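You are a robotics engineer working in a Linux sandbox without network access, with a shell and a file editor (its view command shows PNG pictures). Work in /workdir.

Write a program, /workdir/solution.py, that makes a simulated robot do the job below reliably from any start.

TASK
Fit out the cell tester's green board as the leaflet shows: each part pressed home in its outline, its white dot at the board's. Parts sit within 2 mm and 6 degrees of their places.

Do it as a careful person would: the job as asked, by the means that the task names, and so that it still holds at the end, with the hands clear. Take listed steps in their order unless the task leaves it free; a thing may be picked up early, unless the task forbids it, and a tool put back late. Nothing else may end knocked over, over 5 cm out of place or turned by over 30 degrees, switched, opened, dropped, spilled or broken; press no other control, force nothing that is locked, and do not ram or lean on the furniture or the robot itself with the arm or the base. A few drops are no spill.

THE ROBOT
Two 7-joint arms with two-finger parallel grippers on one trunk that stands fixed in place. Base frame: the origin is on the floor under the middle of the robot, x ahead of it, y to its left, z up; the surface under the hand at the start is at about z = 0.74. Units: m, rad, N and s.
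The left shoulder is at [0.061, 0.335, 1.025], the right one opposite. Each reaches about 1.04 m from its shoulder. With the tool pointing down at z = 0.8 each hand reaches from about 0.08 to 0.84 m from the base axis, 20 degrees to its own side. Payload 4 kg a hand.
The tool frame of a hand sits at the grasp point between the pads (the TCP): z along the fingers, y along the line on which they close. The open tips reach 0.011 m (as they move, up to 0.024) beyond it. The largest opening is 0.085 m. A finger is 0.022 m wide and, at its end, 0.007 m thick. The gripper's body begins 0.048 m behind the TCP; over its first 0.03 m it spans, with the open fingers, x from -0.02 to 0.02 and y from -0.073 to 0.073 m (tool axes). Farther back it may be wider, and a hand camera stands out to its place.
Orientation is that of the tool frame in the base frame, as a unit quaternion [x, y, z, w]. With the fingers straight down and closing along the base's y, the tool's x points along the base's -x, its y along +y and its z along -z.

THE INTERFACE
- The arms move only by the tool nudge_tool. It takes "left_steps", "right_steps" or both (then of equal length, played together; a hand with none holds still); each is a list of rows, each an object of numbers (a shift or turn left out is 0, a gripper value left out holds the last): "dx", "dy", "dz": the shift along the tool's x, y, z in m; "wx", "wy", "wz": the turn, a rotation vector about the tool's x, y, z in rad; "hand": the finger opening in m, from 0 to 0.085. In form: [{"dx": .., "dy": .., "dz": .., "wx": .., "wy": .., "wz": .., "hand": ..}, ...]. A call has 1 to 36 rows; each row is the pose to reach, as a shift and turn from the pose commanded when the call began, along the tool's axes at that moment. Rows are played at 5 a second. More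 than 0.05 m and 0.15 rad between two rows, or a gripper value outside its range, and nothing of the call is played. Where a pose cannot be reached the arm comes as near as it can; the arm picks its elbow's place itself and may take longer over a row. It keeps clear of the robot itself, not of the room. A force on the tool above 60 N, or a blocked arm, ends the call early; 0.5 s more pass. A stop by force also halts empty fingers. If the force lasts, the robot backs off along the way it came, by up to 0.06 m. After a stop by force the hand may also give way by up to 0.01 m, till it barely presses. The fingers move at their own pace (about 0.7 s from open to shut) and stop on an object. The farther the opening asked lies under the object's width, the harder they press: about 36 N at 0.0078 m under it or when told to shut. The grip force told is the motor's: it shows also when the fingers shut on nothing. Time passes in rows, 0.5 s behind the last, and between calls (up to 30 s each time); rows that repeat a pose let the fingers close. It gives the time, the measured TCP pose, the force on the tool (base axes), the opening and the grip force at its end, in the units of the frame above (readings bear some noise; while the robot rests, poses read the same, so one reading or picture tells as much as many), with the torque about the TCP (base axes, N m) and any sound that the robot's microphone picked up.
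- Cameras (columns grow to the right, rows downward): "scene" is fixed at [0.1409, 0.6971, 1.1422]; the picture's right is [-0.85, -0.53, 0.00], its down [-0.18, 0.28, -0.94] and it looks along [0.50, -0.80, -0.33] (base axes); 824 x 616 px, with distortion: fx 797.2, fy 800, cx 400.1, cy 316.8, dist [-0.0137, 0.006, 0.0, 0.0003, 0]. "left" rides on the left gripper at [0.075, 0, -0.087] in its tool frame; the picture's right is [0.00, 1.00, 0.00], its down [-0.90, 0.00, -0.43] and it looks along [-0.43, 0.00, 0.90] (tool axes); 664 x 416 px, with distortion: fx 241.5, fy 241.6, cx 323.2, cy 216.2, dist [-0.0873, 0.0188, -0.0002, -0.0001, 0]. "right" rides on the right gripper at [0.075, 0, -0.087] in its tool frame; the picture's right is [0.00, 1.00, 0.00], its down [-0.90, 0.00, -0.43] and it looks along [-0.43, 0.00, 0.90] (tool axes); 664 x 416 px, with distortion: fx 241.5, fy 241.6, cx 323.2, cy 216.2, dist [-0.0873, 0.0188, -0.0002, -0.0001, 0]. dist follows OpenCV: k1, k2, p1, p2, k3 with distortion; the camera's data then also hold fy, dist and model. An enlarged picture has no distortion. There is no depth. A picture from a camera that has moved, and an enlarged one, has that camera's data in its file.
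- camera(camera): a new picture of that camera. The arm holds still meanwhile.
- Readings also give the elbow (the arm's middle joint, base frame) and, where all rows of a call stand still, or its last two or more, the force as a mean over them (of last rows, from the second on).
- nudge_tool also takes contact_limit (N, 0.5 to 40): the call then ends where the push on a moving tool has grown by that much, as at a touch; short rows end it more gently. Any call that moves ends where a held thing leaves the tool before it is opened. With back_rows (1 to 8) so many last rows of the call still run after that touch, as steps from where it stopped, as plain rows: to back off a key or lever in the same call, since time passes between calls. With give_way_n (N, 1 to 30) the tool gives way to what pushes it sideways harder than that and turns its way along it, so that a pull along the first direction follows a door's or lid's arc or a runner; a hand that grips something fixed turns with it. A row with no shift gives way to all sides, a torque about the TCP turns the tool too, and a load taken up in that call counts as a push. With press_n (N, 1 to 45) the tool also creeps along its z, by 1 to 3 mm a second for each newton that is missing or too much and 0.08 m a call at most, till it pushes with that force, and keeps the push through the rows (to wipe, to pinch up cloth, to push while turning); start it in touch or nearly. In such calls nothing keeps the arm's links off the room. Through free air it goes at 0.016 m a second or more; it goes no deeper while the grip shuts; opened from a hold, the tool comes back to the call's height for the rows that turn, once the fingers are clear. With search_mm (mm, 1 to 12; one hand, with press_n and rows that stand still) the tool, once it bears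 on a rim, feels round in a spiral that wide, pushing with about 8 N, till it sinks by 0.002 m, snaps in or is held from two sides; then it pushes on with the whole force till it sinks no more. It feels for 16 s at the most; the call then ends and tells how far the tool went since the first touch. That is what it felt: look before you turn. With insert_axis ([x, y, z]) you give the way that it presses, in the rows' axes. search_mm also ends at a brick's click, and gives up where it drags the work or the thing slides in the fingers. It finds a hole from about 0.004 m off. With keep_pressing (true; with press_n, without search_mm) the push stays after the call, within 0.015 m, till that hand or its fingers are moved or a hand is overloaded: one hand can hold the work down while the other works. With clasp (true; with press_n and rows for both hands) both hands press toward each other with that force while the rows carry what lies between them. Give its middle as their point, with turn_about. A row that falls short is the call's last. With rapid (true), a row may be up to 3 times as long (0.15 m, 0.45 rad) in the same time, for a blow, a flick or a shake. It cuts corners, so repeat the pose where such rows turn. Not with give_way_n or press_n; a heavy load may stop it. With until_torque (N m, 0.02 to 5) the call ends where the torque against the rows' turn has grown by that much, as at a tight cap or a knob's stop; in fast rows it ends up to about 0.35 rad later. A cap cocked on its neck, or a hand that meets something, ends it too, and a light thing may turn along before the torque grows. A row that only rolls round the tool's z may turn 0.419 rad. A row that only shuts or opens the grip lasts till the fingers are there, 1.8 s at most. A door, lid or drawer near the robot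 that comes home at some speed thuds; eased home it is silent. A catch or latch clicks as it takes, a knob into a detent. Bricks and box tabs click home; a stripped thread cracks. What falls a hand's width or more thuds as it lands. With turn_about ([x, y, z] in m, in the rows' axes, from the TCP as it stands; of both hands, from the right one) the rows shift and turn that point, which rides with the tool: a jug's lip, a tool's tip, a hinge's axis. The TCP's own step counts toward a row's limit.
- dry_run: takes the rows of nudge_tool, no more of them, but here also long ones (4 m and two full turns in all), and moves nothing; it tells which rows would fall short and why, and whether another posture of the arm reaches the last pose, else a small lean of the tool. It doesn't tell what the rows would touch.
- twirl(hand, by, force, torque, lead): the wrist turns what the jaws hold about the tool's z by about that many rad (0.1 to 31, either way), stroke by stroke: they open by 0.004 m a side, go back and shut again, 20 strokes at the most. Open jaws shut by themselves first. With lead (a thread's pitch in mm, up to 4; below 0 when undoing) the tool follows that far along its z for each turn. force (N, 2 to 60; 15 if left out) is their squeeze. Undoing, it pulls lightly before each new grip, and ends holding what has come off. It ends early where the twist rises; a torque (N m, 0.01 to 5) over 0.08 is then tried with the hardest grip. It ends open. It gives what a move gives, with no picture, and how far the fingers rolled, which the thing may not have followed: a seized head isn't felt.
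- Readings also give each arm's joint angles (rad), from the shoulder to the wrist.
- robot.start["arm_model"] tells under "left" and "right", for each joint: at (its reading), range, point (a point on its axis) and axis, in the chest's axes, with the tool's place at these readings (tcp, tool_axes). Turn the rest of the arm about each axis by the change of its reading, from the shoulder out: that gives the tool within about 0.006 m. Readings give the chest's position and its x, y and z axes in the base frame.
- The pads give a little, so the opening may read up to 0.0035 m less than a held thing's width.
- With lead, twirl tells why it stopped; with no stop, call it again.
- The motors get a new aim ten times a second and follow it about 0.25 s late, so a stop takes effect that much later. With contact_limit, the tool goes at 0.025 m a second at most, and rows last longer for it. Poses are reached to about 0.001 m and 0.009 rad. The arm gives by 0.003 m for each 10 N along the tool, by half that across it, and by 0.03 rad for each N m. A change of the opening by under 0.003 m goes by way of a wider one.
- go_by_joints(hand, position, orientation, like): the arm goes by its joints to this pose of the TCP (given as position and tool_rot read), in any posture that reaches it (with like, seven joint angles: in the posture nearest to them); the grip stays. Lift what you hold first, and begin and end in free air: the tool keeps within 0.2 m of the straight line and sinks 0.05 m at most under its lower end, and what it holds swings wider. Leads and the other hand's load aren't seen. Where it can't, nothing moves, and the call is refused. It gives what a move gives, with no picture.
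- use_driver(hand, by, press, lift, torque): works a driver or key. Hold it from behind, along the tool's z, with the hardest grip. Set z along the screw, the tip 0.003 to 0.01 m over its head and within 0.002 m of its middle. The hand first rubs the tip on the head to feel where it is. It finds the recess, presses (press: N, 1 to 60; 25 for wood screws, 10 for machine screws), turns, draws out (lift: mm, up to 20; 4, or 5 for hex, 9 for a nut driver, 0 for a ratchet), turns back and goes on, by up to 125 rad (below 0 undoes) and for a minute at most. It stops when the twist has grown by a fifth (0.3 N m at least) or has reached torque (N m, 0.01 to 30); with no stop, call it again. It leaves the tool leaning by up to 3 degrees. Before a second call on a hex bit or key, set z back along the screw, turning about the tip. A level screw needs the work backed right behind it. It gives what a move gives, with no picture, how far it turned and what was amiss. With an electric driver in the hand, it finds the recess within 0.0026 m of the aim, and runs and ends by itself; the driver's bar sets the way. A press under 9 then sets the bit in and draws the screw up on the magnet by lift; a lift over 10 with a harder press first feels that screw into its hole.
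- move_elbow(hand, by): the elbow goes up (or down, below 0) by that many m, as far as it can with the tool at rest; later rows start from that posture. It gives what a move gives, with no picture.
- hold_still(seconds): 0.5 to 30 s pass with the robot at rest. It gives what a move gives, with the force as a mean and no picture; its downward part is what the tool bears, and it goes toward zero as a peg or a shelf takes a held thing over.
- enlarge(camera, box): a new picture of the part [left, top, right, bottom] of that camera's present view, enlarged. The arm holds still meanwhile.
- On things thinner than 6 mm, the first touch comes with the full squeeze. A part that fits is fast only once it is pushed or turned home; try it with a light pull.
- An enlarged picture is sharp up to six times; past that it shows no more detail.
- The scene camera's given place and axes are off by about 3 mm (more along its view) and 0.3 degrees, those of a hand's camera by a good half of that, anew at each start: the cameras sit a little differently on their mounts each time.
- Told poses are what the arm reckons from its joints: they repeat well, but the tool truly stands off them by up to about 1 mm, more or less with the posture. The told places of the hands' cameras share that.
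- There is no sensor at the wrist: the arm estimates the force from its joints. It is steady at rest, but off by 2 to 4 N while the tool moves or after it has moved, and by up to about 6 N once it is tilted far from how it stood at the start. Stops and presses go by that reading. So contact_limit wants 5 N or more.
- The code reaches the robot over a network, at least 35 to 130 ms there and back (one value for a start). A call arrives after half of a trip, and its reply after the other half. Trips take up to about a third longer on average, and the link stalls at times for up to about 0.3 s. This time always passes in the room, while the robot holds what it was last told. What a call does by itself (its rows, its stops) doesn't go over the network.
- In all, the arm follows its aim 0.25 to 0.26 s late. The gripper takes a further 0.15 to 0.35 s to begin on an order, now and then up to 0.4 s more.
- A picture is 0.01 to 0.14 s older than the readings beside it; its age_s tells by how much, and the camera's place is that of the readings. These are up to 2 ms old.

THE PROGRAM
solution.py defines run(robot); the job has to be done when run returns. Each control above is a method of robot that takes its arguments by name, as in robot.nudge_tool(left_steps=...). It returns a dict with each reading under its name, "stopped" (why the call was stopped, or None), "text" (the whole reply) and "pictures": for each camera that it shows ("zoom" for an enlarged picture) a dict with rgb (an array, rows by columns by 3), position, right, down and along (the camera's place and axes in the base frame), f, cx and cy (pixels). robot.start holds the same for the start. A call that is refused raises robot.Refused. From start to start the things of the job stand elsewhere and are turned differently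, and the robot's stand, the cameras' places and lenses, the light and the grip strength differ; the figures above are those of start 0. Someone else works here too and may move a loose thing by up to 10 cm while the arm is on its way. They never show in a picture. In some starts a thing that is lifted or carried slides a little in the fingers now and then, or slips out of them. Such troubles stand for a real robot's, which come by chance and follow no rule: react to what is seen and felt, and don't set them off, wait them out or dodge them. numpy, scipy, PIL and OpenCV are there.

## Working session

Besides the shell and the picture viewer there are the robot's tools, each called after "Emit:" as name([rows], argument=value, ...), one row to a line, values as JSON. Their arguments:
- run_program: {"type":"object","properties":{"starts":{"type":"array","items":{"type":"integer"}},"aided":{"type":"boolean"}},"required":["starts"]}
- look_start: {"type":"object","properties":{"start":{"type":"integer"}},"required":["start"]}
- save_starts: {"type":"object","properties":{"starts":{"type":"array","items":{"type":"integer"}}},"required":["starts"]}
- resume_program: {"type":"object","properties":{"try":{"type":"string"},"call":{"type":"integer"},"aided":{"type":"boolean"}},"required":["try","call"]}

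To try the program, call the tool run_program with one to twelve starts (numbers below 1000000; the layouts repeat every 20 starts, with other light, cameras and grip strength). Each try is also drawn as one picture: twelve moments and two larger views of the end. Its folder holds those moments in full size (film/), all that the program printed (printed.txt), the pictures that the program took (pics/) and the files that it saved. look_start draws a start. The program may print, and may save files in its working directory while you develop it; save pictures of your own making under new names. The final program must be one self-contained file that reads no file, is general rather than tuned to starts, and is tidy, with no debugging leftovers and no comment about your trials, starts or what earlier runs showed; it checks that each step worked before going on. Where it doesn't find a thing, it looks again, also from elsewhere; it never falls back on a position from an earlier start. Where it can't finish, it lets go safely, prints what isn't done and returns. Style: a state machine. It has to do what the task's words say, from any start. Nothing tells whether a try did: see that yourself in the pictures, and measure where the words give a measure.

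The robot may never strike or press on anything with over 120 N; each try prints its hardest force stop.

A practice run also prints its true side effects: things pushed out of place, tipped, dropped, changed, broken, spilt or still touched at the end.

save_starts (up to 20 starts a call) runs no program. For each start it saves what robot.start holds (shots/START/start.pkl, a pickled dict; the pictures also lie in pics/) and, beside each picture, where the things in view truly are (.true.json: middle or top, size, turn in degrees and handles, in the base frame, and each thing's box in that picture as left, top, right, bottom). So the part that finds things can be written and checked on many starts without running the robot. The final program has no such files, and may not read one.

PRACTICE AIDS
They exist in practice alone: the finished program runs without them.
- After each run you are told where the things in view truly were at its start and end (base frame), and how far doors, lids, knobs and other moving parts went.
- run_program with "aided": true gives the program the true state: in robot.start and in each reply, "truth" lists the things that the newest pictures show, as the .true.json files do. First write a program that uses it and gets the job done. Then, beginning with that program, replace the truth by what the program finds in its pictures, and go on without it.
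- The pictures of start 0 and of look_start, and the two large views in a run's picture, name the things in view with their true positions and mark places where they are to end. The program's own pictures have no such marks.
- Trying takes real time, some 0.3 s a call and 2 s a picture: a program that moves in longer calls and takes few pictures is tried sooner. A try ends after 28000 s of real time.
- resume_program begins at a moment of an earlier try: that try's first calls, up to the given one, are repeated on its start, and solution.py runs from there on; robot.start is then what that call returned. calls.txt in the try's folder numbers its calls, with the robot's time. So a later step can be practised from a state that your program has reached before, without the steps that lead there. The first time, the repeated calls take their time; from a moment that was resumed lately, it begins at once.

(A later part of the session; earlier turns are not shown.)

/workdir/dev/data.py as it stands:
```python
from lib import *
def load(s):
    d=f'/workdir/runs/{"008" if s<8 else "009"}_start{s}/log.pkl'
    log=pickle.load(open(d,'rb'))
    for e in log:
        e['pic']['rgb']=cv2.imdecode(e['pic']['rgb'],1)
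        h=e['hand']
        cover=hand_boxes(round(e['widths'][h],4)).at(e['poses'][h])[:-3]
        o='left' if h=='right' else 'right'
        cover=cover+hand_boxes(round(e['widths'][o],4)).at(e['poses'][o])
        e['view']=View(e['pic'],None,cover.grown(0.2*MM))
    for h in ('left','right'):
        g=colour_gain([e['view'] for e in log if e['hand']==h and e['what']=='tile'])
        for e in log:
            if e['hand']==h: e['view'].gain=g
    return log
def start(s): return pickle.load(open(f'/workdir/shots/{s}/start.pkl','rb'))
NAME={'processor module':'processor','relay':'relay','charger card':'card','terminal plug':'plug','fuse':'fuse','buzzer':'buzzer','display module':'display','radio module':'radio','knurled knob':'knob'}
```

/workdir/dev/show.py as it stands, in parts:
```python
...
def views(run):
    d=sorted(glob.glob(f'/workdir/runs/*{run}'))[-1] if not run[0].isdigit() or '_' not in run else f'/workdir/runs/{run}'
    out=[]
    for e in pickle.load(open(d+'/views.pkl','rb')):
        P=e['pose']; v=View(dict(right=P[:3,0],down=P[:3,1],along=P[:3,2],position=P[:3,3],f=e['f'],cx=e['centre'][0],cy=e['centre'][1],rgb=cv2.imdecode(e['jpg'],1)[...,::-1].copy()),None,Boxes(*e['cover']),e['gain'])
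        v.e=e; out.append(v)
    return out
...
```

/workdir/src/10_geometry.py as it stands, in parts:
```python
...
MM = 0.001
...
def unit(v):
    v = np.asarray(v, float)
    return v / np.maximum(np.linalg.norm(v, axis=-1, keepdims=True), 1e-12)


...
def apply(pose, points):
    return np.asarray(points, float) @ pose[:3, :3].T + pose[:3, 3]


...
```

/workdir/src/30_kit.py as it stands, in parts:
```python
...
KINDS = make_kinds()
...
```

```bash
cd /workdir; for r in 013_start1 013_start9; do echo $r; grep -A4 "PRESS" runs/$r/log.txt | grep -v "^--" | cut -c1-230 | grep -v "w [0-9.]* *$" | head -60; done
```

```text
013_start1
 235.5 #171 PRESS processor0
 239.2 #173     nudge l {'press_n': 22.0} pos [644.9 91.9 786.4] F [-5.3 1.6 19.8] w 52.0  heard: snap
 240.3 #174     release at [0.9 1.2 -0.2][0.6 0.4 0.1] F [-5.3 1.5 19.6]
 348.0 #260 PRESS radio1
 351.5 #262     nudge l {'press_n': 22.0} pos [644.1 29.8 789.7] F [-7.5 3.5 20.5] w 30.1  heard: snap
 352.6 #263     release at [1.0 1.0 -0.3][0.6 0.3 0.0] F [-7.4 3.4 20.4]
 407.3 #309 PRESS display2
 411.0 #311     nudge r {'press_n': 22.0} pos [643.5 -34.7 785.9] F [-6.6 -6.1 18.5] w 41.6  heard: snap
 412.1 #312     release at [0.2 1.0 -3.3][0.5 0.5 -0.1] F [-6.4 -6.1 18.3]
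 476.3 #372 PRESS card3
 480.0 #374     nudge l {'press_n': 22.0} pos [699.2 119.8 801.1] F [-4.3 0.5 20.1] w 25.9  heard: snap
 481.1 #375     release at [0.7 3.7 0.1][1.2 0.4 0.3] F [-4.3 0.5 20.2]
 525.7 #420 PRESS card4
 529.5 #422     nudge l {'press_n': 22.0} pos [700.3 82.1 810.1] F [-0.4 1.1 20.1] w 25.9  heard: snap
 530.6 #423     release at [0.6 5.4 0.4][1.4 -0.1 0.2] F [-0.3 1.0 19.8]
 577.9 #467 PRESS card5
 581.4 #469     nudge l {'press_n': 22.0} pos [701.0 43.5 808.1] F [0.7 2.5 18.9] w 25.9  heard: snap
 582.5 #470     release at [1.3 6.9 -3.8][1.8 0.3 0.3] F [0.8 2.5 18.9]
 638.5 #519 PRESS card6
 642.8 #521     nudge r {'press_n': 22.0} pos [697.7 6.7 809.6] F [-1.4 -3.3 20.6] w 25.9  heard: snap
 643.8 #522     release at [0.3 -4.8 -1.1][-0.9 -0.9 -0.1] F [-1.6 -3.3 20.3]
 696.2 #569 PRESS relay7
 699.0 #570     nudge l {'contact_limit': 9.0} pos [695.0 -24.1 802.0] F [1.2 -0.2 0.6] w 15.7 TOUCH 
 701.8 #572     nudge l {'press_n': 22.0} pos [694.8 -24.2 797.6] F [-8.1 5.6 21.2] w 15.7  heard: snap
 702.9 #573     release at [1.3 0.6 2.6][0.3 -0.2 -0.0] F [-8.1 5.7 21.1]
 752.7 #618 PRESS relay8
 755.0 #619     nudge r {'contact_limit': 9.0} pos [694.1 -63.9 803.4] F [0.6 -1.3 -0.5] w 15.7 TOUCH 
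 757.8 #621     nudge r {'press_n': 22.0} pos [694.2 -64.0 797.9] F [-9.3 -4.9 20.3] w 15.7  heard: snap
 758.9 #622     release at [0.5 0.2 0.4][0.6 0.5 0.1] F [-9.3 -5.0 19.9]
 891.3 #747 PRESS plug9
 895.0 #749     nudge r {'press_n': 22.0} pos [590.9 118.4 800.9] F [-3.0 -3.9 21.1] w 20.0  heard: snap
 896.1 #750     release at [0.1 1.8 0.4][1.3 0.8 0.4] F [-3.1 -4.1 21.2]
 989.6 #826 PRESS plug10
 991.8 #827     nudge l {'contact_limit': 9.0} pos [590.0 78.0 806.9] F [1.2 0.0 -0.1] w 20.0 TOUCH 
 994.6 #829     nudge l {'press_n': 22.0} pos [591.9 77.7 801.7] F [-3.4 4.3 20.0] w 20.0  heard: snap
 995.6 #830     release at [1.2 2.1 0.5][1.1 0.3 0.6] F [-3.4 4.3 20.2]
1076.1 #882 PRESS knob11
1080.1 #884     nudge r {'press_n': 22.0} pos [595.6 -53.5 785.9] F [-3.8 -3.0 13.2] w 18.4  heard: snap
1081.1 #885     release at [-2.2 0.1 -10.8][-0.3 0.4 0.5] F [-4.0 -3.5 13.4]
1537.0 #1228 PRESS buzzer12
1539.1 #1229     nudge r {'contact_limit': 9.0} pos [582.4 -8.1 799.3] F [-0.3 2.3 1.6] w 13.7 TOUCH 
1545.1 #1234     release at [2.2 -4.7 0.8][-1.3 -0.5 0.5] F [3.4 1.2 16.0]
1791.5 #1428 PRESS fuse13
1795.0 #1430     nudge r {'press_n': 22.0} pos [599.1 35.0 803.4] F [-2.2 -4.8 22.3] w 18.7  heard: snap
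1796.0 #1431     release at [-0.2 1.3 -1.2][0.7 0.5 0.6] F [-2.4 -4.8 22.1]
013_start9
 171.5 #126 PRESS processor0
 173.5 #127     nudge l {'contact_limit': 9.0} pos [594.7 92.1 792.9] F [-0.3 -0.9 0.9] w 52.0 TOUCH 
 176.3 #129     nudge l {'press_n': 22.0} pos [594.9 92.2 788.1] F [-8.5 3.0 22.6] w 52.0  heard: snap
 177.4 #130     release at [0.2 0.7 -0.4][0.5 -0.4 0.2] F [-9.0 3.0 22.7]
 238.9 #183 PRESS radio1
 240.8 #184     nudge r {'contact_limit': 9.0} pos [587.3 30.4 799.5] F [0.3 -1.1 1.5] w 29.9 TOUCH 
 243.6 #186     nudge r {'press_n': 22.0} pos [587.5 29.8 792.7] F [-9.0 -6.4 21.2] w 29.9  heard: snap
 244.6 #187     release at [0.4 -0.1 -2.4][0.1 -0.0 0.1] F [-8.7 -6.1 20.9]
 356.2 #280 PRESS display2
 358.5 #281     nudge r {'contact_limit': 9.0} pos [594.6 -35.7 793.5] F [0.6 -1.4 -0.6] w 42.0 TOUCH 
 361.3 #283     nudge r {'press_n': 22.0} pos [594.8 -35.5 789.6] F [-9.3 -6.7 21.4] w 42.0  heard: snap
 362.4 #284     release at [-0.1 1.0 -0.4][0.6 0.2 0.0] F [-9.3 -6.7 21.4]
 431.0 #349 PRESS card3
 433.4 #350     nudge l {'contact_limit': 9.0} pos [648.0 120.3 806.8] F [-0.2 0.7 3.4] w 26.0 TOUCH 
 436.2 #352     nudge l {'press_n': 22.0} pos [648.1 119.9 802.9] F [-7.1 2.0 22.1] w 26.0  heard: snap
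 437.3 #353     release at [0.1 0.6 -1.7][0.2 -0.3 0.2] F [-6.9 1.7 22.0]
 481.3 #397 PRESS card4
 485.1 #399     nudge l {'press_n': 22.0} pos [647.1 81.9 810.3] F [-7.8 3.2 22.7] w 26.0  heard: snap
 486.1 #400     release at [0.1 0.7 -0.4][0.2 -0.1 0.1] F [-8.4 2.9 23.1]
 548.1 #455 PRESS card5
 551.8 #457     nudge r {'press_n': 22.0} pos [651.1 44.0 809.6] F [-6.4 -5.3 21.8] w 26.0  heard: snap
 552.9 #458     release at [0.3 -0.3 -1.4][0.5 -0.1 -0.2] F [-6.5 -5.2 21.6]
 621.1 #519 PRESS card6
 624.8 #521     nudge r {'press_n': 22.0} pos [645.9 6.2 809.2] F [-7.9 -6.4 23.0] w 26.0  heard: snap
 625.9 #522     release at [0.2 -0.5 -1.2][0.5 0.3 0.1] F [-7.8 -6.0 22.7]
 677.1 #566 PRESS relay7
 679.3 #567     nudge l {'contact_limit': 9.0} pos [644.7 -29.7 801.7] F [0.1 -0.9 0.6] w 15.6 TOUCH 
 682.2 #569     nudge l {'press_n': 22.0} pos [644.7 -29.1 797.2] F [-7.2 5.2 21.6] w 15.6  heard: snap
 683.2 #570     release at [-0.7 0.5 1.4][-0.0 -0.0 -0.1] F [-7.1 4.8 21.1]
 748.7 #631 PRESS relay8
 751.0 #632     nudge r {'contact_limit': 9.0} pos [644.6 -65.4 805.7] F [0.6 -0.1 0.7] w 15.6 TOUCH 
 753.8 #634     nudge r {'press_n': 22.0} pos [644.4 -65.4 803.0] F [-7.7 -4.4 21.9] w 15.6  heard: snap
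 754.9 #635     release at [-0.1 0.5 1.3][0.0 0.3 -0.3] F [-7.7 -4.4 22.0]
 845.0 #712 PRESS plug9
 847.5 #713     nudge l {'contact_limit': 9.0} pos [553.9 118.0 806.0] F [0.9 -2.9 1.8] w 20.1 TOUCH 
 850.3 #715     nudge l {'press_n': 22.0} pos [554.0 118.1 802.4] F [-1.9 1.7 23.1] w 20.1  heard: snap
 851.4 #716     release at [0.5 0.8 0.5][0.6 -0.4 0.5] F [-2.0 1.8 23.0]
 947.7 #793 PRESS plug10
 949.7 #794     nudge l {'contact_limit': 9.0} pos [553.9 78.2 805.6] F [0.4 -1.8 1.9] w 20.1 TOUCH 
 952.5 #796     nudge l {'press_n': 22.0} pos [553.6 77.9 802.0] F [-3.1 1.7 22.1] w 20.1  heard: snap
 953.6 #797     release at [0.5 1.3 0.9][0.1 -0.4 0.3] F [-3.3 1.9 22.0]
1043.7 #854 PRESS knob11
1045.9 #855     nudge r {'contact_limit': 9.0} pos [546.9 -54.1 797.2] F [-3.0 -3.3 4.4] w 20.1  heard: snap
1048.7 #857     release at [-0.5 -0.6 0.8][0.1 0.3 -0.2] F [-6.5 -6.4 21.2]
1139.7 #923 PRESS buzzer12
1141.7 #924     nudge l {'contact_limit': 9.0} pos [546.7 -9.7 793.2] F [0.4 -2.9 2.6] w 13.9 TOUCH heard: snap
1145.6 #927     release at [0.5 0.9 0.5][-0.2 -0.4 0.1] F [-6.8 2.3 22.0]
1207.6 #976 PRESS fuse13
1209.9 #977     nudge r {'contact_limit': 9.0} pos [529.1 34.0 797.6] F [1.5 -1.5 0.9] w 19.6 TOUCH 
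1213.8 #980     nudge r {'press_n': 22.0} pos [528.7 34.1 794.2] F [-3.9 -6.2 22.1] w 19.6  heard: snap
1214.8 #981     release at [0.3 0.1 -0.6][0.8 -0.3 -0.1] F [-4.1 -6.4 22.3]
```

```bash
cd /workdir; grep -A7 "PRESS" runs/013_start1/log.txt | cut -c1-260 | head -50; head -30 runs/013_start1/calls.txt | cut -c1-200; ls runs/013_start1/pics | head; du -sh runs; df -h /workdir | tail -1
```

```text
 235.5 #171 PRESS processor0
 237.3 #172     nudge l {'contact_limit': 9.0} pos [644.4 91.9 792.7] F [-3.0 0.2 8.0] w 52.0  
 239.2 #173     nudge l {'press_n': 22.0} pos [644.9 91.9 786.4] F [-5.3 1.6 19.8] w 52.0  heard: snap
 240.3 #174     release at [0.9 1.2 -0.2][0.6 0.4 0.1] F [-5.3 1.5 19.6]
 242.5 #175     nudge l {} pos [644.8 92.0 786.3] F [1.2 0.0 0.7] w 66.1  
 243.8 #176     nudge l {} pos [644.8 92.9 798.6] F [0.9 -0.4 -1.9] w 66.1  
 243.8 #176 VERIFY processor0
 246.7 #181     v38 board [0.6 1.0 1.9][0.4 0.5 0.1] 0.80
--
 348.0 #260 PRESS radio1
 349.8 #261     nudge l {'contact_limit': 9.0} pos [644.1 29.9 795.1] F [-1.3 1.3 8.4] w 30.1  
 351.5 #262     nudge l {'press_n': 22.0} pos [644.1 29.8 789.7] F [-7.5 3.5 20.5] w 30.1  heard: snap
 352.6 #263     release at [1.0 1.0 -0.3][0.6 0.3 0.0] F [-7.4 3.4 20.4]
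 354.6 #264     nudge l {} pos [644.0 29.8 789.6] F [0.2 0.3 -0.1] w 38.9  
 355.9 #265     nudge l {} pos [643.4 30.8 800.1] F [0.1 0.5 -0.3] w 38.9  
 355.9 #265 VERIFY radio1
 358.8 #270     v46 board [0.7 1.0 2.0][0.4 0.4 0.1] 0.80
--
 407.3 #309 PRESS display2
 409.3 #310     nudge r {'contact_limit': 9.0} pos [642.7 -34.6 792.9] F [-1.8 -3.2 6.6] w 41.9  
 411.0 #311     nudge r {'press_n': 22.0} pos [643.5 -34.7 785.9] F [-6.6 -6.1 18.5] w 41.6  heard: snap
 412.1 #312     release at [0.2 1.0 -3.3][0.5 0.5 -0.1] F [-6.4 -6.1 18.3]
 414.1 #313     nudge r {} pos [643.5 -34.8 785.9] F [0.5 -0.9 -0.8] w 55.6  
 415.4 #314     nudge r {} pos [642.2 -34.6 797.5] F [1.0 1.2 0.1] w 55.6  
 415.4 #314 VERIFY display2
 417.3 #318     v54 board [0.5 -0.0 1.0][0.1 0.3 0.1] 0.85
--
 476.3 #372 PRESS card3
 478.2 #373     nudge l {'contact_limit': 9.0} pos [697.1 120.0 806.3] F [-2.7 0.0 6.8] w 25.9  
 480.0 #374     nudge l {'press_n': 22.0} pos [699.2 119.8 801.1] F [-4.3 0.5 20.1] w 25.9  heard: snap
 481.1 #375     release at [0.7 3.7 0.1][1.2 0.4 0.3] F [-4.3 0.5 20.2]
 483.3 #376     nudge l {} pos [699.2 119.8 801.2] F [0.5 -1.5 -0.1] w 40.0  
 484.6 #377     nudge l {} pos [697.1 120.3 810.6] F [-0.2 0.0 -1.1] w 40.0  
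 484.6 #377 VERIFY card3
 487.6 #382     v62 board [0.5 1.3 2.1][0.5 0.4 0.2] 0.80
--
 525.7 #420 PRESS card4
 527.7 #421     nudge l {'contact_limit': 9.0} pos [695.5 82.1 814.6] F [-2.3 0.0 6.5] w 25.9  
 529.5 #422     nudge l {'press_n': 22.0} pos [700.3 82.1 810.1] F [-0.4 1.1 20.1] w 25.9  heard: snap
 530.6 #423     release at [0.6 5.4 0.4][1.4 -0.1 0.2] F [-0.3 1.0 19.8]
 532.4 #424     nudge l {} pos [700.4 81.5 810.0] F [-0.5 -2.0 1.9] w 33.1  
 533.8 #425     nudge l {} pos [696.4 83.0 818.1] F [0.4 -0.8 -0.6] w 33.1  
 533.8 #425 VERIFY card4
 536.8 #430     v68 board [0.7 1.0 1.9][0.5 0.4 0.1] 0.81
--
 577.9 #467 PRESS card5
 579.7 #468     nudge l {'contact_limit': 9.0} pos [696.4 43.7 815.5] F [1.1 1.2 3.5] w 25.9  
 581.4 #469     nudge l {'press_n': 22.0} pos [701.0 43.5 808.1] F [0.7 2.5 18.9] w 25.9  heard: snap
 582.5 #470     release at [1.3 6.9 -3.8][1.8 0.3 0.3] F [0.8 2.5 18.9]
 584.3 #471     nudge l {} pos [701.5 42.2 808.4] F [0.0 -2.0 1.9] w 30.4  
1 1.1 s dry_run
2 6.5 s nudge_tool
3 7.8 s nudge_tool
4 8.0 s dry_run
5 12.3 s nudge_tool
6 13.4 s hold_still
7 13.4 s enlarge
8 13.7 s enlarge
9 13.8 s enlarge
10 13.9 s dry_run
11 16.2 s nudge_tool
12 17.3 s hold_still
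13 17.4 s enlarge
14 17.5 s enlarge
15 17.6 s dry_run
16 20.1 s nudge_tool
17 21.1 s hold_still
18 22.2 s hold_still
19 22.2 s enlarge
20 22.3 s enlarge
21 22.4 s dry_run
22 27.4 s nudge_tool
23 28.5 s hold_still
24 29.5 s hold_still
25 29.6 s enlarge
26 29.9 s enlarge
27 29.9 s enlarge
28 30.0 s dry_run
29 32.4 s nudge_tool
30 33.5 s hold_still
000_left.json
000_left.png
000_right.json
000_right.png
000_scene.json
000_scene.png
009_zoom.json
009_zoom.png
010_zoom.json
010_zoom.png
1.4G	runs
/dev/vda        252G  3.2G   78G   4% /
```

```bash
cd /workdir/dev; cat > acc.py <<'E'
from show import *
from data import NAME
import collections
out=collections.defaultdict(list)
for run in sys.argv[1].split(','):
    V=views(run)
    for n,v in enumerate(V[:400]):
        e=v.e
        for k,P in e['items']:
            if k=='board' or not e['truth']: continue
            m=apply(P,KINDS[k].middle)
            c=[t for t in e['truth'] if NAME.get(t.get('name'))==k]
            if not c: continue
            key=[x for x in ('middle','top','position') if x in c[0]][0]
            t=min(c,key=lambda t:np.linalg.norm(np.array(t[key])-m))
            d=m-np.array(t[key])
            if np.linalg.norm(d)>0.012: continue
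            s=unit(m-v.eye)
            out[k].append((run[-2:],n,e['state'][:4],e['arm'][0],d/MM,d@s/MM,np.degrees(np.arccos(-s@P[:3,2]))))
print(V[30].e['truth'][0])
for k,r in out.items():
    print(k)
    print('  '+'\n  '.join(' '.join(f'{a}v{n}{st}{h}{np.round(d,1)}s{ds:.1f}a{an:.0f}'.replace(' ',',').replace(',,',',') for a,n,st,h,d,ds,an in r[i:i+4]) for i in range(0,min(len(r),int(sys.argv[2])),4)))
E
cd /workdir; python3 dev/acc.py 013_start9,013_start1 16
```

```text
Traceback (most recent call last):
  File "/workdir/dev/acc.py", line 14, in <module>
    key=[x for x in ('middle','top','position') if x in c[0]][0]
        ~~~~~~~~~~~~~~~~~~~~~~~~~~~~~~~~~~~~~~~~~~~~~~~~~~~~~^^^
IndexError: list index out of range
```

```bash
cd /workdir; python3 -c "
import pickle
V=pickle.load(open('runs/013_start9/views.pkl','rb'))
print(V[30]['truth'][:3])"
```

```text
[{'name': 'processor module', 'centre': [0.594, 0.092, 0.781], 'size': [0.052, 0.027, 0.013], 'yaw': -90.0, 'tilt': 1, 'foot_top_z': [0.774, 0.788]}, {'name': 'relay', 'centre': [0.468, 0.25, 0.757], 'size': [0.019, 0.016, 0.022], 'yaw': 179.0, 'tilt': 0, 'foot_top_z': [0.746, 0.767]}, {'name': 'charger card', 'centre': [0.614, 0.224, 0.763], 'size': [0.026, 0.004, 0.028], 'yaw': -92.0, 'tilt': 0, 'foot_top_z': [0.749, 0.777]}]
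```

```bash
cd /workdir; sed -i "s/key=\[x for.*/key='centre'/; /^print(V\[30\]/d" dev/acc.py; python3 dev/acc.py 013_start9,013_start1 20
```

```text
radio
  t9v15survr[,0.7,-0.3,-3.1]s3.2a2 t9v34apprr[,0.3,0.4,-0.1]s-0.1a36 t9v35inspr[,0.2,-0.6,-0.4]s0.1a48 t9v36aligr[,0.4,-0.3,-0.1]s0.4a48
  t9v38aligr[-0.4,-0.,-0.3]s-0.2a48 t1v17survr[-0.7,0.8,0.2]s-0.3a30 t1v39apprr[-0.6,0.3,-0.2]s0.4a6 t1v40inspr[,0.3,-0.,,0.2]s-0.4a6
  t1v41apprl[,0.4,-0.9,1.,]s-1.0a25 t1v42inspl[,0.2,-0.4,0.5]s-0.4a35 t1v43aligl[,0.9,-0.4,1.4]s-1.7a35
relay
  t9v16survr[,0.8,-0.8,-4.1]s4.2a5 t9v20survl[,0.7,1.1,-2.2]s2.2a4 t9v88apprl[1.2,0.7,0.1]s-0.6a27 t9v89inspl[0.9,0.4,0.3]s-0.7a35
  t9v90aligl[0.5,0.7,0.6]s-0.9a36 t9v92aligl[-0.1,0.1,0.6]s-0.6a36 t9v96apprr[,0.3,-0.1,-0.6]s0.5a23 t9v97inspr[,0.2,0.2,-0.6]s0.6a34
  t9v98aligr[0.5,0.3,0.4]s-0.5a33 t9v100aligr[0.3,0.,0.1]s-0.1a31 t9v102aligr[0.1,0.7,0.3]s-0.6a31 t1v19survr[-0.3,-0.6,-8.6]s8.7a4
  t1v23survl[,1.5,-0.4,-0.,]s0.1a6 t1v85apprl[,0.8,-0.7,0.1]s-0.3a10 t1v86inspl[-0.1,0.3,0.3]s-0.3a21 t1v87aligl[,0.,-1.,,2.5]s-2.7a17
  t1v89aligl[,0.5,-1.1,2.8]s-3.0a17 t1v93apprr[0.5,0.3,0.3]s-0.5a23 t1v94inspr[,0.5,-0.3,0.1]s-0.4a36 t1v95aligr[-0.6,-0.1,0.1]s-0.2a37
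plug
  t9v17survr[,0.3,-0.3,-1.3]s1.3a91 t9v22survl[,0.5,0.2,-0.4]s0.5a88 t9v106apprr[,0.2,-0.3,-0.2]s0.2a104 t9v107inspr[,0.3,-0.1,-0.2]s0.1a112
  t9v108handr[,0.3,0.3,-0.2]s0.4a113 t9v110inspl[,1.1,1.,-0.,]s-1.0a50 t9v111aligl[1.7,0.5,1.3]s-2.1a49 t9v113aligl[1.1,0.2,0.5]s-1.2a49
  t9v117apprr[,0.2,-0.4,0.3]s-0.3a53 t9v118inspr[-0.2,-0.5,0.2]s-0.4a44 t9v119handr[,0.8,-0.8,-0.1]s-0.1a44 t9v121inspl[0.9,0.6,0.8]s-0.8a48
  t9v122aligl[1.2,0.2,0.6]s-1.3a48 t9v124aligl[1.1,0.3,0.5]s-1.2a48 t1v15survr[,0.,-0.,-0.3]s0.3a90 t1v22survl[,0.9,-0.7,0.2]s-0.3a88
  t1v101apprl[,0.5,-0.9,1.4]s-1.4a53 t1v102inspl[,0.,-0.5,1.4]s-1.2a44 t1v103handl[0.4,0.5,1.1]s-1.2a43 t1v105inspr[-0.3,0.5,-1.8]s1.9a20
display
  t9v18survr[0.8,0.9,0.8]s-0.8a3 t9v42apprl[1.,0.6,0.3]s-0.6a28 t9v45choor[0.3,0.1,0.8]s-0.9a7 t9v46apprr[-0.4,-0.2,0.1]s0.0a27
  t9v47inspr[,0.5,0.5,-0.3]s-0.1a35 t9v48aligr[,0.4,-0.1,-0.,]s-0.2a34 t9v50aligr[,0.8,-0.,,0.,]s-0.5a35 t1v18survr[,0.2,0.4,-0.,]s-0.0a4
  t1v47apprr[,0.3,0.4,-0.1]s-0.1a28 t1v48inspr[-0.1,0.,,0.1]s-0.0a38 t1v49aligr[-0.5,0.3,0.3]s-0.5a37 t1v51aligr[-0.7,0.2,0.4]s-0.8a38
knob
  t9v19survr[-0.2,-0.1,0.1]s-0.1a3 t9v128apprr[-0.1,-0.3,0.5]s-0.4a25 t9v129inspr[,0.4,0.5,-0.,]s-0.1a35 t9v130aligr[-0.3,-0.1,-0.7]s0.5a35
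  t9v132aligr[-0.6,0.5,-0.3]s-0.2a35 t1v16survr[-0.,,0.4,0.4]s-0.4a6 t1v130apprr[0.4,0.4,1.1]s-1.2a26 t1v131inspr[0.4,0.,0.3]s-0.5a35
  t1v132aligr[-0.2,0.2,-0.,]s0.2a35 t1v134aligr[-0.2,0.,-0.4]s0.5a35
processor
  t9v21survl[,0.7,0.7,-0.2]s0.2a3 t9v26apprl[0.8,0.5,0.1]s-0.3a27 t9v27inspl[0.4,0.9,0.4]s-0.3a35 t9v28aligl[0.8,0.1,0.1]s-0.6a35
  t9v30aligl[,0.7,-0.1,0.2]s-0.6a35 t1v21survl[,0.4,-0.7,1.,]s-1.1a20 t1v31apprl[,0.6,-0.6,1.2]s-1.4a40 t1v32inspl[,0.6,-0.1,0.7]s-0.7a49
  t1v33apprl[-0.1,-0.4,0.6]s-0.6a26 t1v34inspl[,0.8,-0.5,0.8]s-1.1a35 t1v35aligl[0.7,0.1,1.6]s-1.7a35
buzzer
  t9v23survl[-0.2,1.,,0.5]s-0.4a2 t9v137apprl[-0.2,1.,,0.2]s-0.6a59 t9v138apprl[0.1,0.6,0.5]s-0.2a26 t9v139inspl[0.2,0.5,0.8]s-0.4a35
  t9v140aligl[0.6,0.2,0.3]s-0.4a35 t9v142aligl[,0.,,0.4,-0.3]s0.0a35 t1v140chool[,0.7,-0.8,0.1]s-0.2a90 t1v142apprl[,0.7,-0.8,-0.5]s0.5a125
  t1v143apprl[,0.7,-0.9,0.7]s-0.3a115 t1v144inspl[0.5,0.2,1.4]s-1.3a123 t1v145apprl[,0.9,-0.2,1.3]s-1.1a115 t1v146inspl[,0.6,-0.2,1.9]s-1.5a123
  t1v147apprl[,0.1,-0.8,0.9]s-0.4a115 t1v148inspl[,0.6,-0.2,1.,]s-0.7a123 t1v149apprl[,0.4,-0.7,1.1]s-1.3a115 t1v150inspl[,0.6,-0.7,1.6]s-1.8a123
  t1v151apprl[,0.5,-0.7,1.,]s-1.2a115 t1v152inspl[,0.8,-1.1,1.6]s-2.0a123 t1v153apprl[-0.1,-0.9,1.2]s-0.7a115 t1v154inspl[,0.4,-0.3,1.7]s-1.2a123
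fuse
  t9v25survl[,0.4,0.1,-1.4]s1.5a89 t9v146apprr[,0.5,-1.2,-0.5]s1.0a55 t9v147inspr[-0.2,-0.4,-1.1]s1.1a62 t9v148aligr[,0.8,-0.5,-0.1]s0.7a63
  t9v150aligr[,0.1,-0.7,-0.5]s0.3a63 t1v25survr[-0.7,0.1,-4.4]s4.4a85 t1v172apprl[,0.1,-0.3,-0.1]s-0.1a65 t1v173inspl[,0.7,0.5,-0.4]s0.5a53
  t1v174apprl[,0.4,-0.7,0.1]s-0.4a65 t1v175apprl[,0.6,-0.7,-0.5]s0.1a62 t1v176inspl[,0.1,-0.2,0.4]s-0.4a51 t1v177apprl[,0.7,-0.2,0.,]s-0.1a65
  t1v178apprl[,0.5,-0.2,-0.1]s0.1a62 t1v179inspl[,0.2,0.2,-0.3]s0.4a53 t1v180apprl[,0.3,-0.1,-0.2]s0.1a65 t1v181apprl[,0.6,-0.2,0.1]s-0.1a62
  t1v182inspl[,0.2,-0.5,1.1]s-1.2a52 t1v183apprl[,0.2,-0.5,0.2]s-0.3a65 t1v184apprl[,0.4,-0.5,-0.2]s-0.0a62 t1v185inspl[,0.4,-0.8,0.7]s-1.0a52
card
  t9v54apprl[-0.,,0.6,-0.5]s0.5a25 t9v55inspl[0.,0.7,0.1]s-0.1a34 t9v56aligl[-0.3,0.4,0.3]s-0.0a34 t9v58aligl[-0.,,0.7,-1.6]s1.3a36
  t9v60aligl[-0.1,0.8,-0.5]s0.5a36 t9v64apprl[-0.2,0.3,-0.2]s0.3a23 t9v65inspl[0.9,0.7,0.2]s-0.6a33 t9v66aligl[,0.5,0.1,-0.5]s0.2a33
  t9v68aligl[,0.6,0.2,-0.4]s0.0a33 t9v72apprr[,0.3,-0.2,-1.5]s1.3a17 t9v73inspr[-0.3,0.2,-0.5]s0.6a30 t9v74aligr[,0.3,-0.4,-0.4]s0.5a31
  t9v76aligr[-0.3,0.4,-0.3]s0.1a32 t9v80apprr[,0.3,-0.1,-1.5]s1.3a20 t9v81inspr[,0.,,0.1,-1.4]s1.2a34 t9v82aligr[,0.4,-0.1,-1.1]s1.1a34
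  t9v84aligr[,0.,-0.5,-0.6]s0.6a33 t1v55apprl[,0.2,-0.1,-0.5]s0.4a25 t1v56inspl[1.,0.2,1.,]s-1.4a34 t1v57aligl[-0.2,0.,,0.7]s-0.5a34
```

```bash
cd /workdir; python3 dev/show.py 013_start9 36,40,28,32 -s 1.2; python3 -c "
import pickle
V=pickle.load(open('runs/013_start9/views.pkl','rb'))
for t in V[-1]['truth']: print(t)"
```

```text
{'name': 'processor module', 'centre': [0.594, 0.092, 0.77], 'size': [0.052, 0.027, 0.013], 'yaw': -90.0, 'tilt': 0, 'foot_top_z': [0.763, 0.777]}
{'name': 'relay', 'centre': [0.644, -0.03, 0.775], 'size': [0.019, 0.016, 0.022], 'yaw': -90.0, 'tilt': 0, 'foot_top_z': [0.764, 0.786]}
{'name': 'charger card', 'centre': [0.646, 0.082, 0.778], 'size': [0.026, 0.004, 0.028], 'yaw': -90.0, 'tilt': 0, 'foot_top_z': [0.764, 0.792]}
{'name': 'charger card', 'centre': [0.646, 0.12, 0.778], 'size': [0.026, 0.004, 0.028], 'yaw': -90.0, 'tilt': 0, 'foot_top_z': [0.764, 0.792]}
{'name': 'terminal plug', 'centre': [0.546, 0.118, 0.774], 'size': [0.02, 0.013, 0.02], 'yaw': -90.0, 'tilt': 0, 'foot_top_z': [0.764, 0.784]}
{'name': 'fuse', 'centre': [0.546, 0.034, 0.773], 'size': [0.019, 0.006, 0.019], 'yaw': 87.0, 'tilt': 0, 'foot_top_z': [0.764, 0.783]}
{'name': 'buzzer', 'centre': [0.546, -0.01, 0.772], 'size': [0.014, 0.014, 0.016], 'yaw': -85.0, 'tilt': 0, 'foot_top_z': [0.764, 0.78]}
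{'name': 'display module', 'centre': [0.594, -0.036, 0.769], 'size': [0.042, 0.03, 0.012], 'yaw': -90.0, 'tilt': 0, 'foot_top_z': [0.763, 0.775]}
{'name': 'radio module', 'centre': [0.594, 0.03, 0.768], 'size': [0.03, 0.02, 0.012], 'yaw': -90.0, 'tilt': 0, 'foot_top_z': [0.762, 0.774]}
{'name': 'relay', 'centre': [0.644, -0.064, 0.775], 'size': [0.019, 0.016, 0.022], 'yaw': -90.0, 'tilt': 1, 'foot_top_z': [0.764, 0.786]}
{'name': 'charger card', 'centre': [0.646, 0.044, 0.778], 'size': [0.026, 0.004, 0.028], 'yaw': 91.0, 'tilt': 0, 'foot_top_z': [0.764, 0.792]}
{'name': 'charger card', 'centre': [0.646, 0.006, 0.778], 'size': [0.026, 0.004, 0.028], 'yaw': 90.0, 'tilt': 0, 'foot_top_z': [0.764, 0.792]}
{'name': 'terminal plug', 'centre': [0.546, 0.078, 0.774], 'size': [0.02, 0.013, 0.02], 'yaw': -90.0, 'tilt': 0, 'foot_top_z': [0.764, 0.784]}
{'name': 'knurled knob', 'centre': [0.546, -0.054, 0.778], 'size': [0.02, 0.02, 0.016], 'yaw': -159.0, 'tilt': 0, 'foot_top_z': [0.77, 0.786]}
{'name': 'green main board', 'centre': [0.6, 0.03, 0.759], 'size': [0.236, 0.166, 0.038], 'yaw': -90.0, 'tilt': 0, 'foot_top_z': [0.74, 0.778]}
{'name': 'first module board', 'centre': [0.558, 0.298, 0.747], 'size': [0.22, 0.19, 0.015], 'yaw': -92.0, 'tilt': 0, 'foot_top_z': [0.74, 0.755]}
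```

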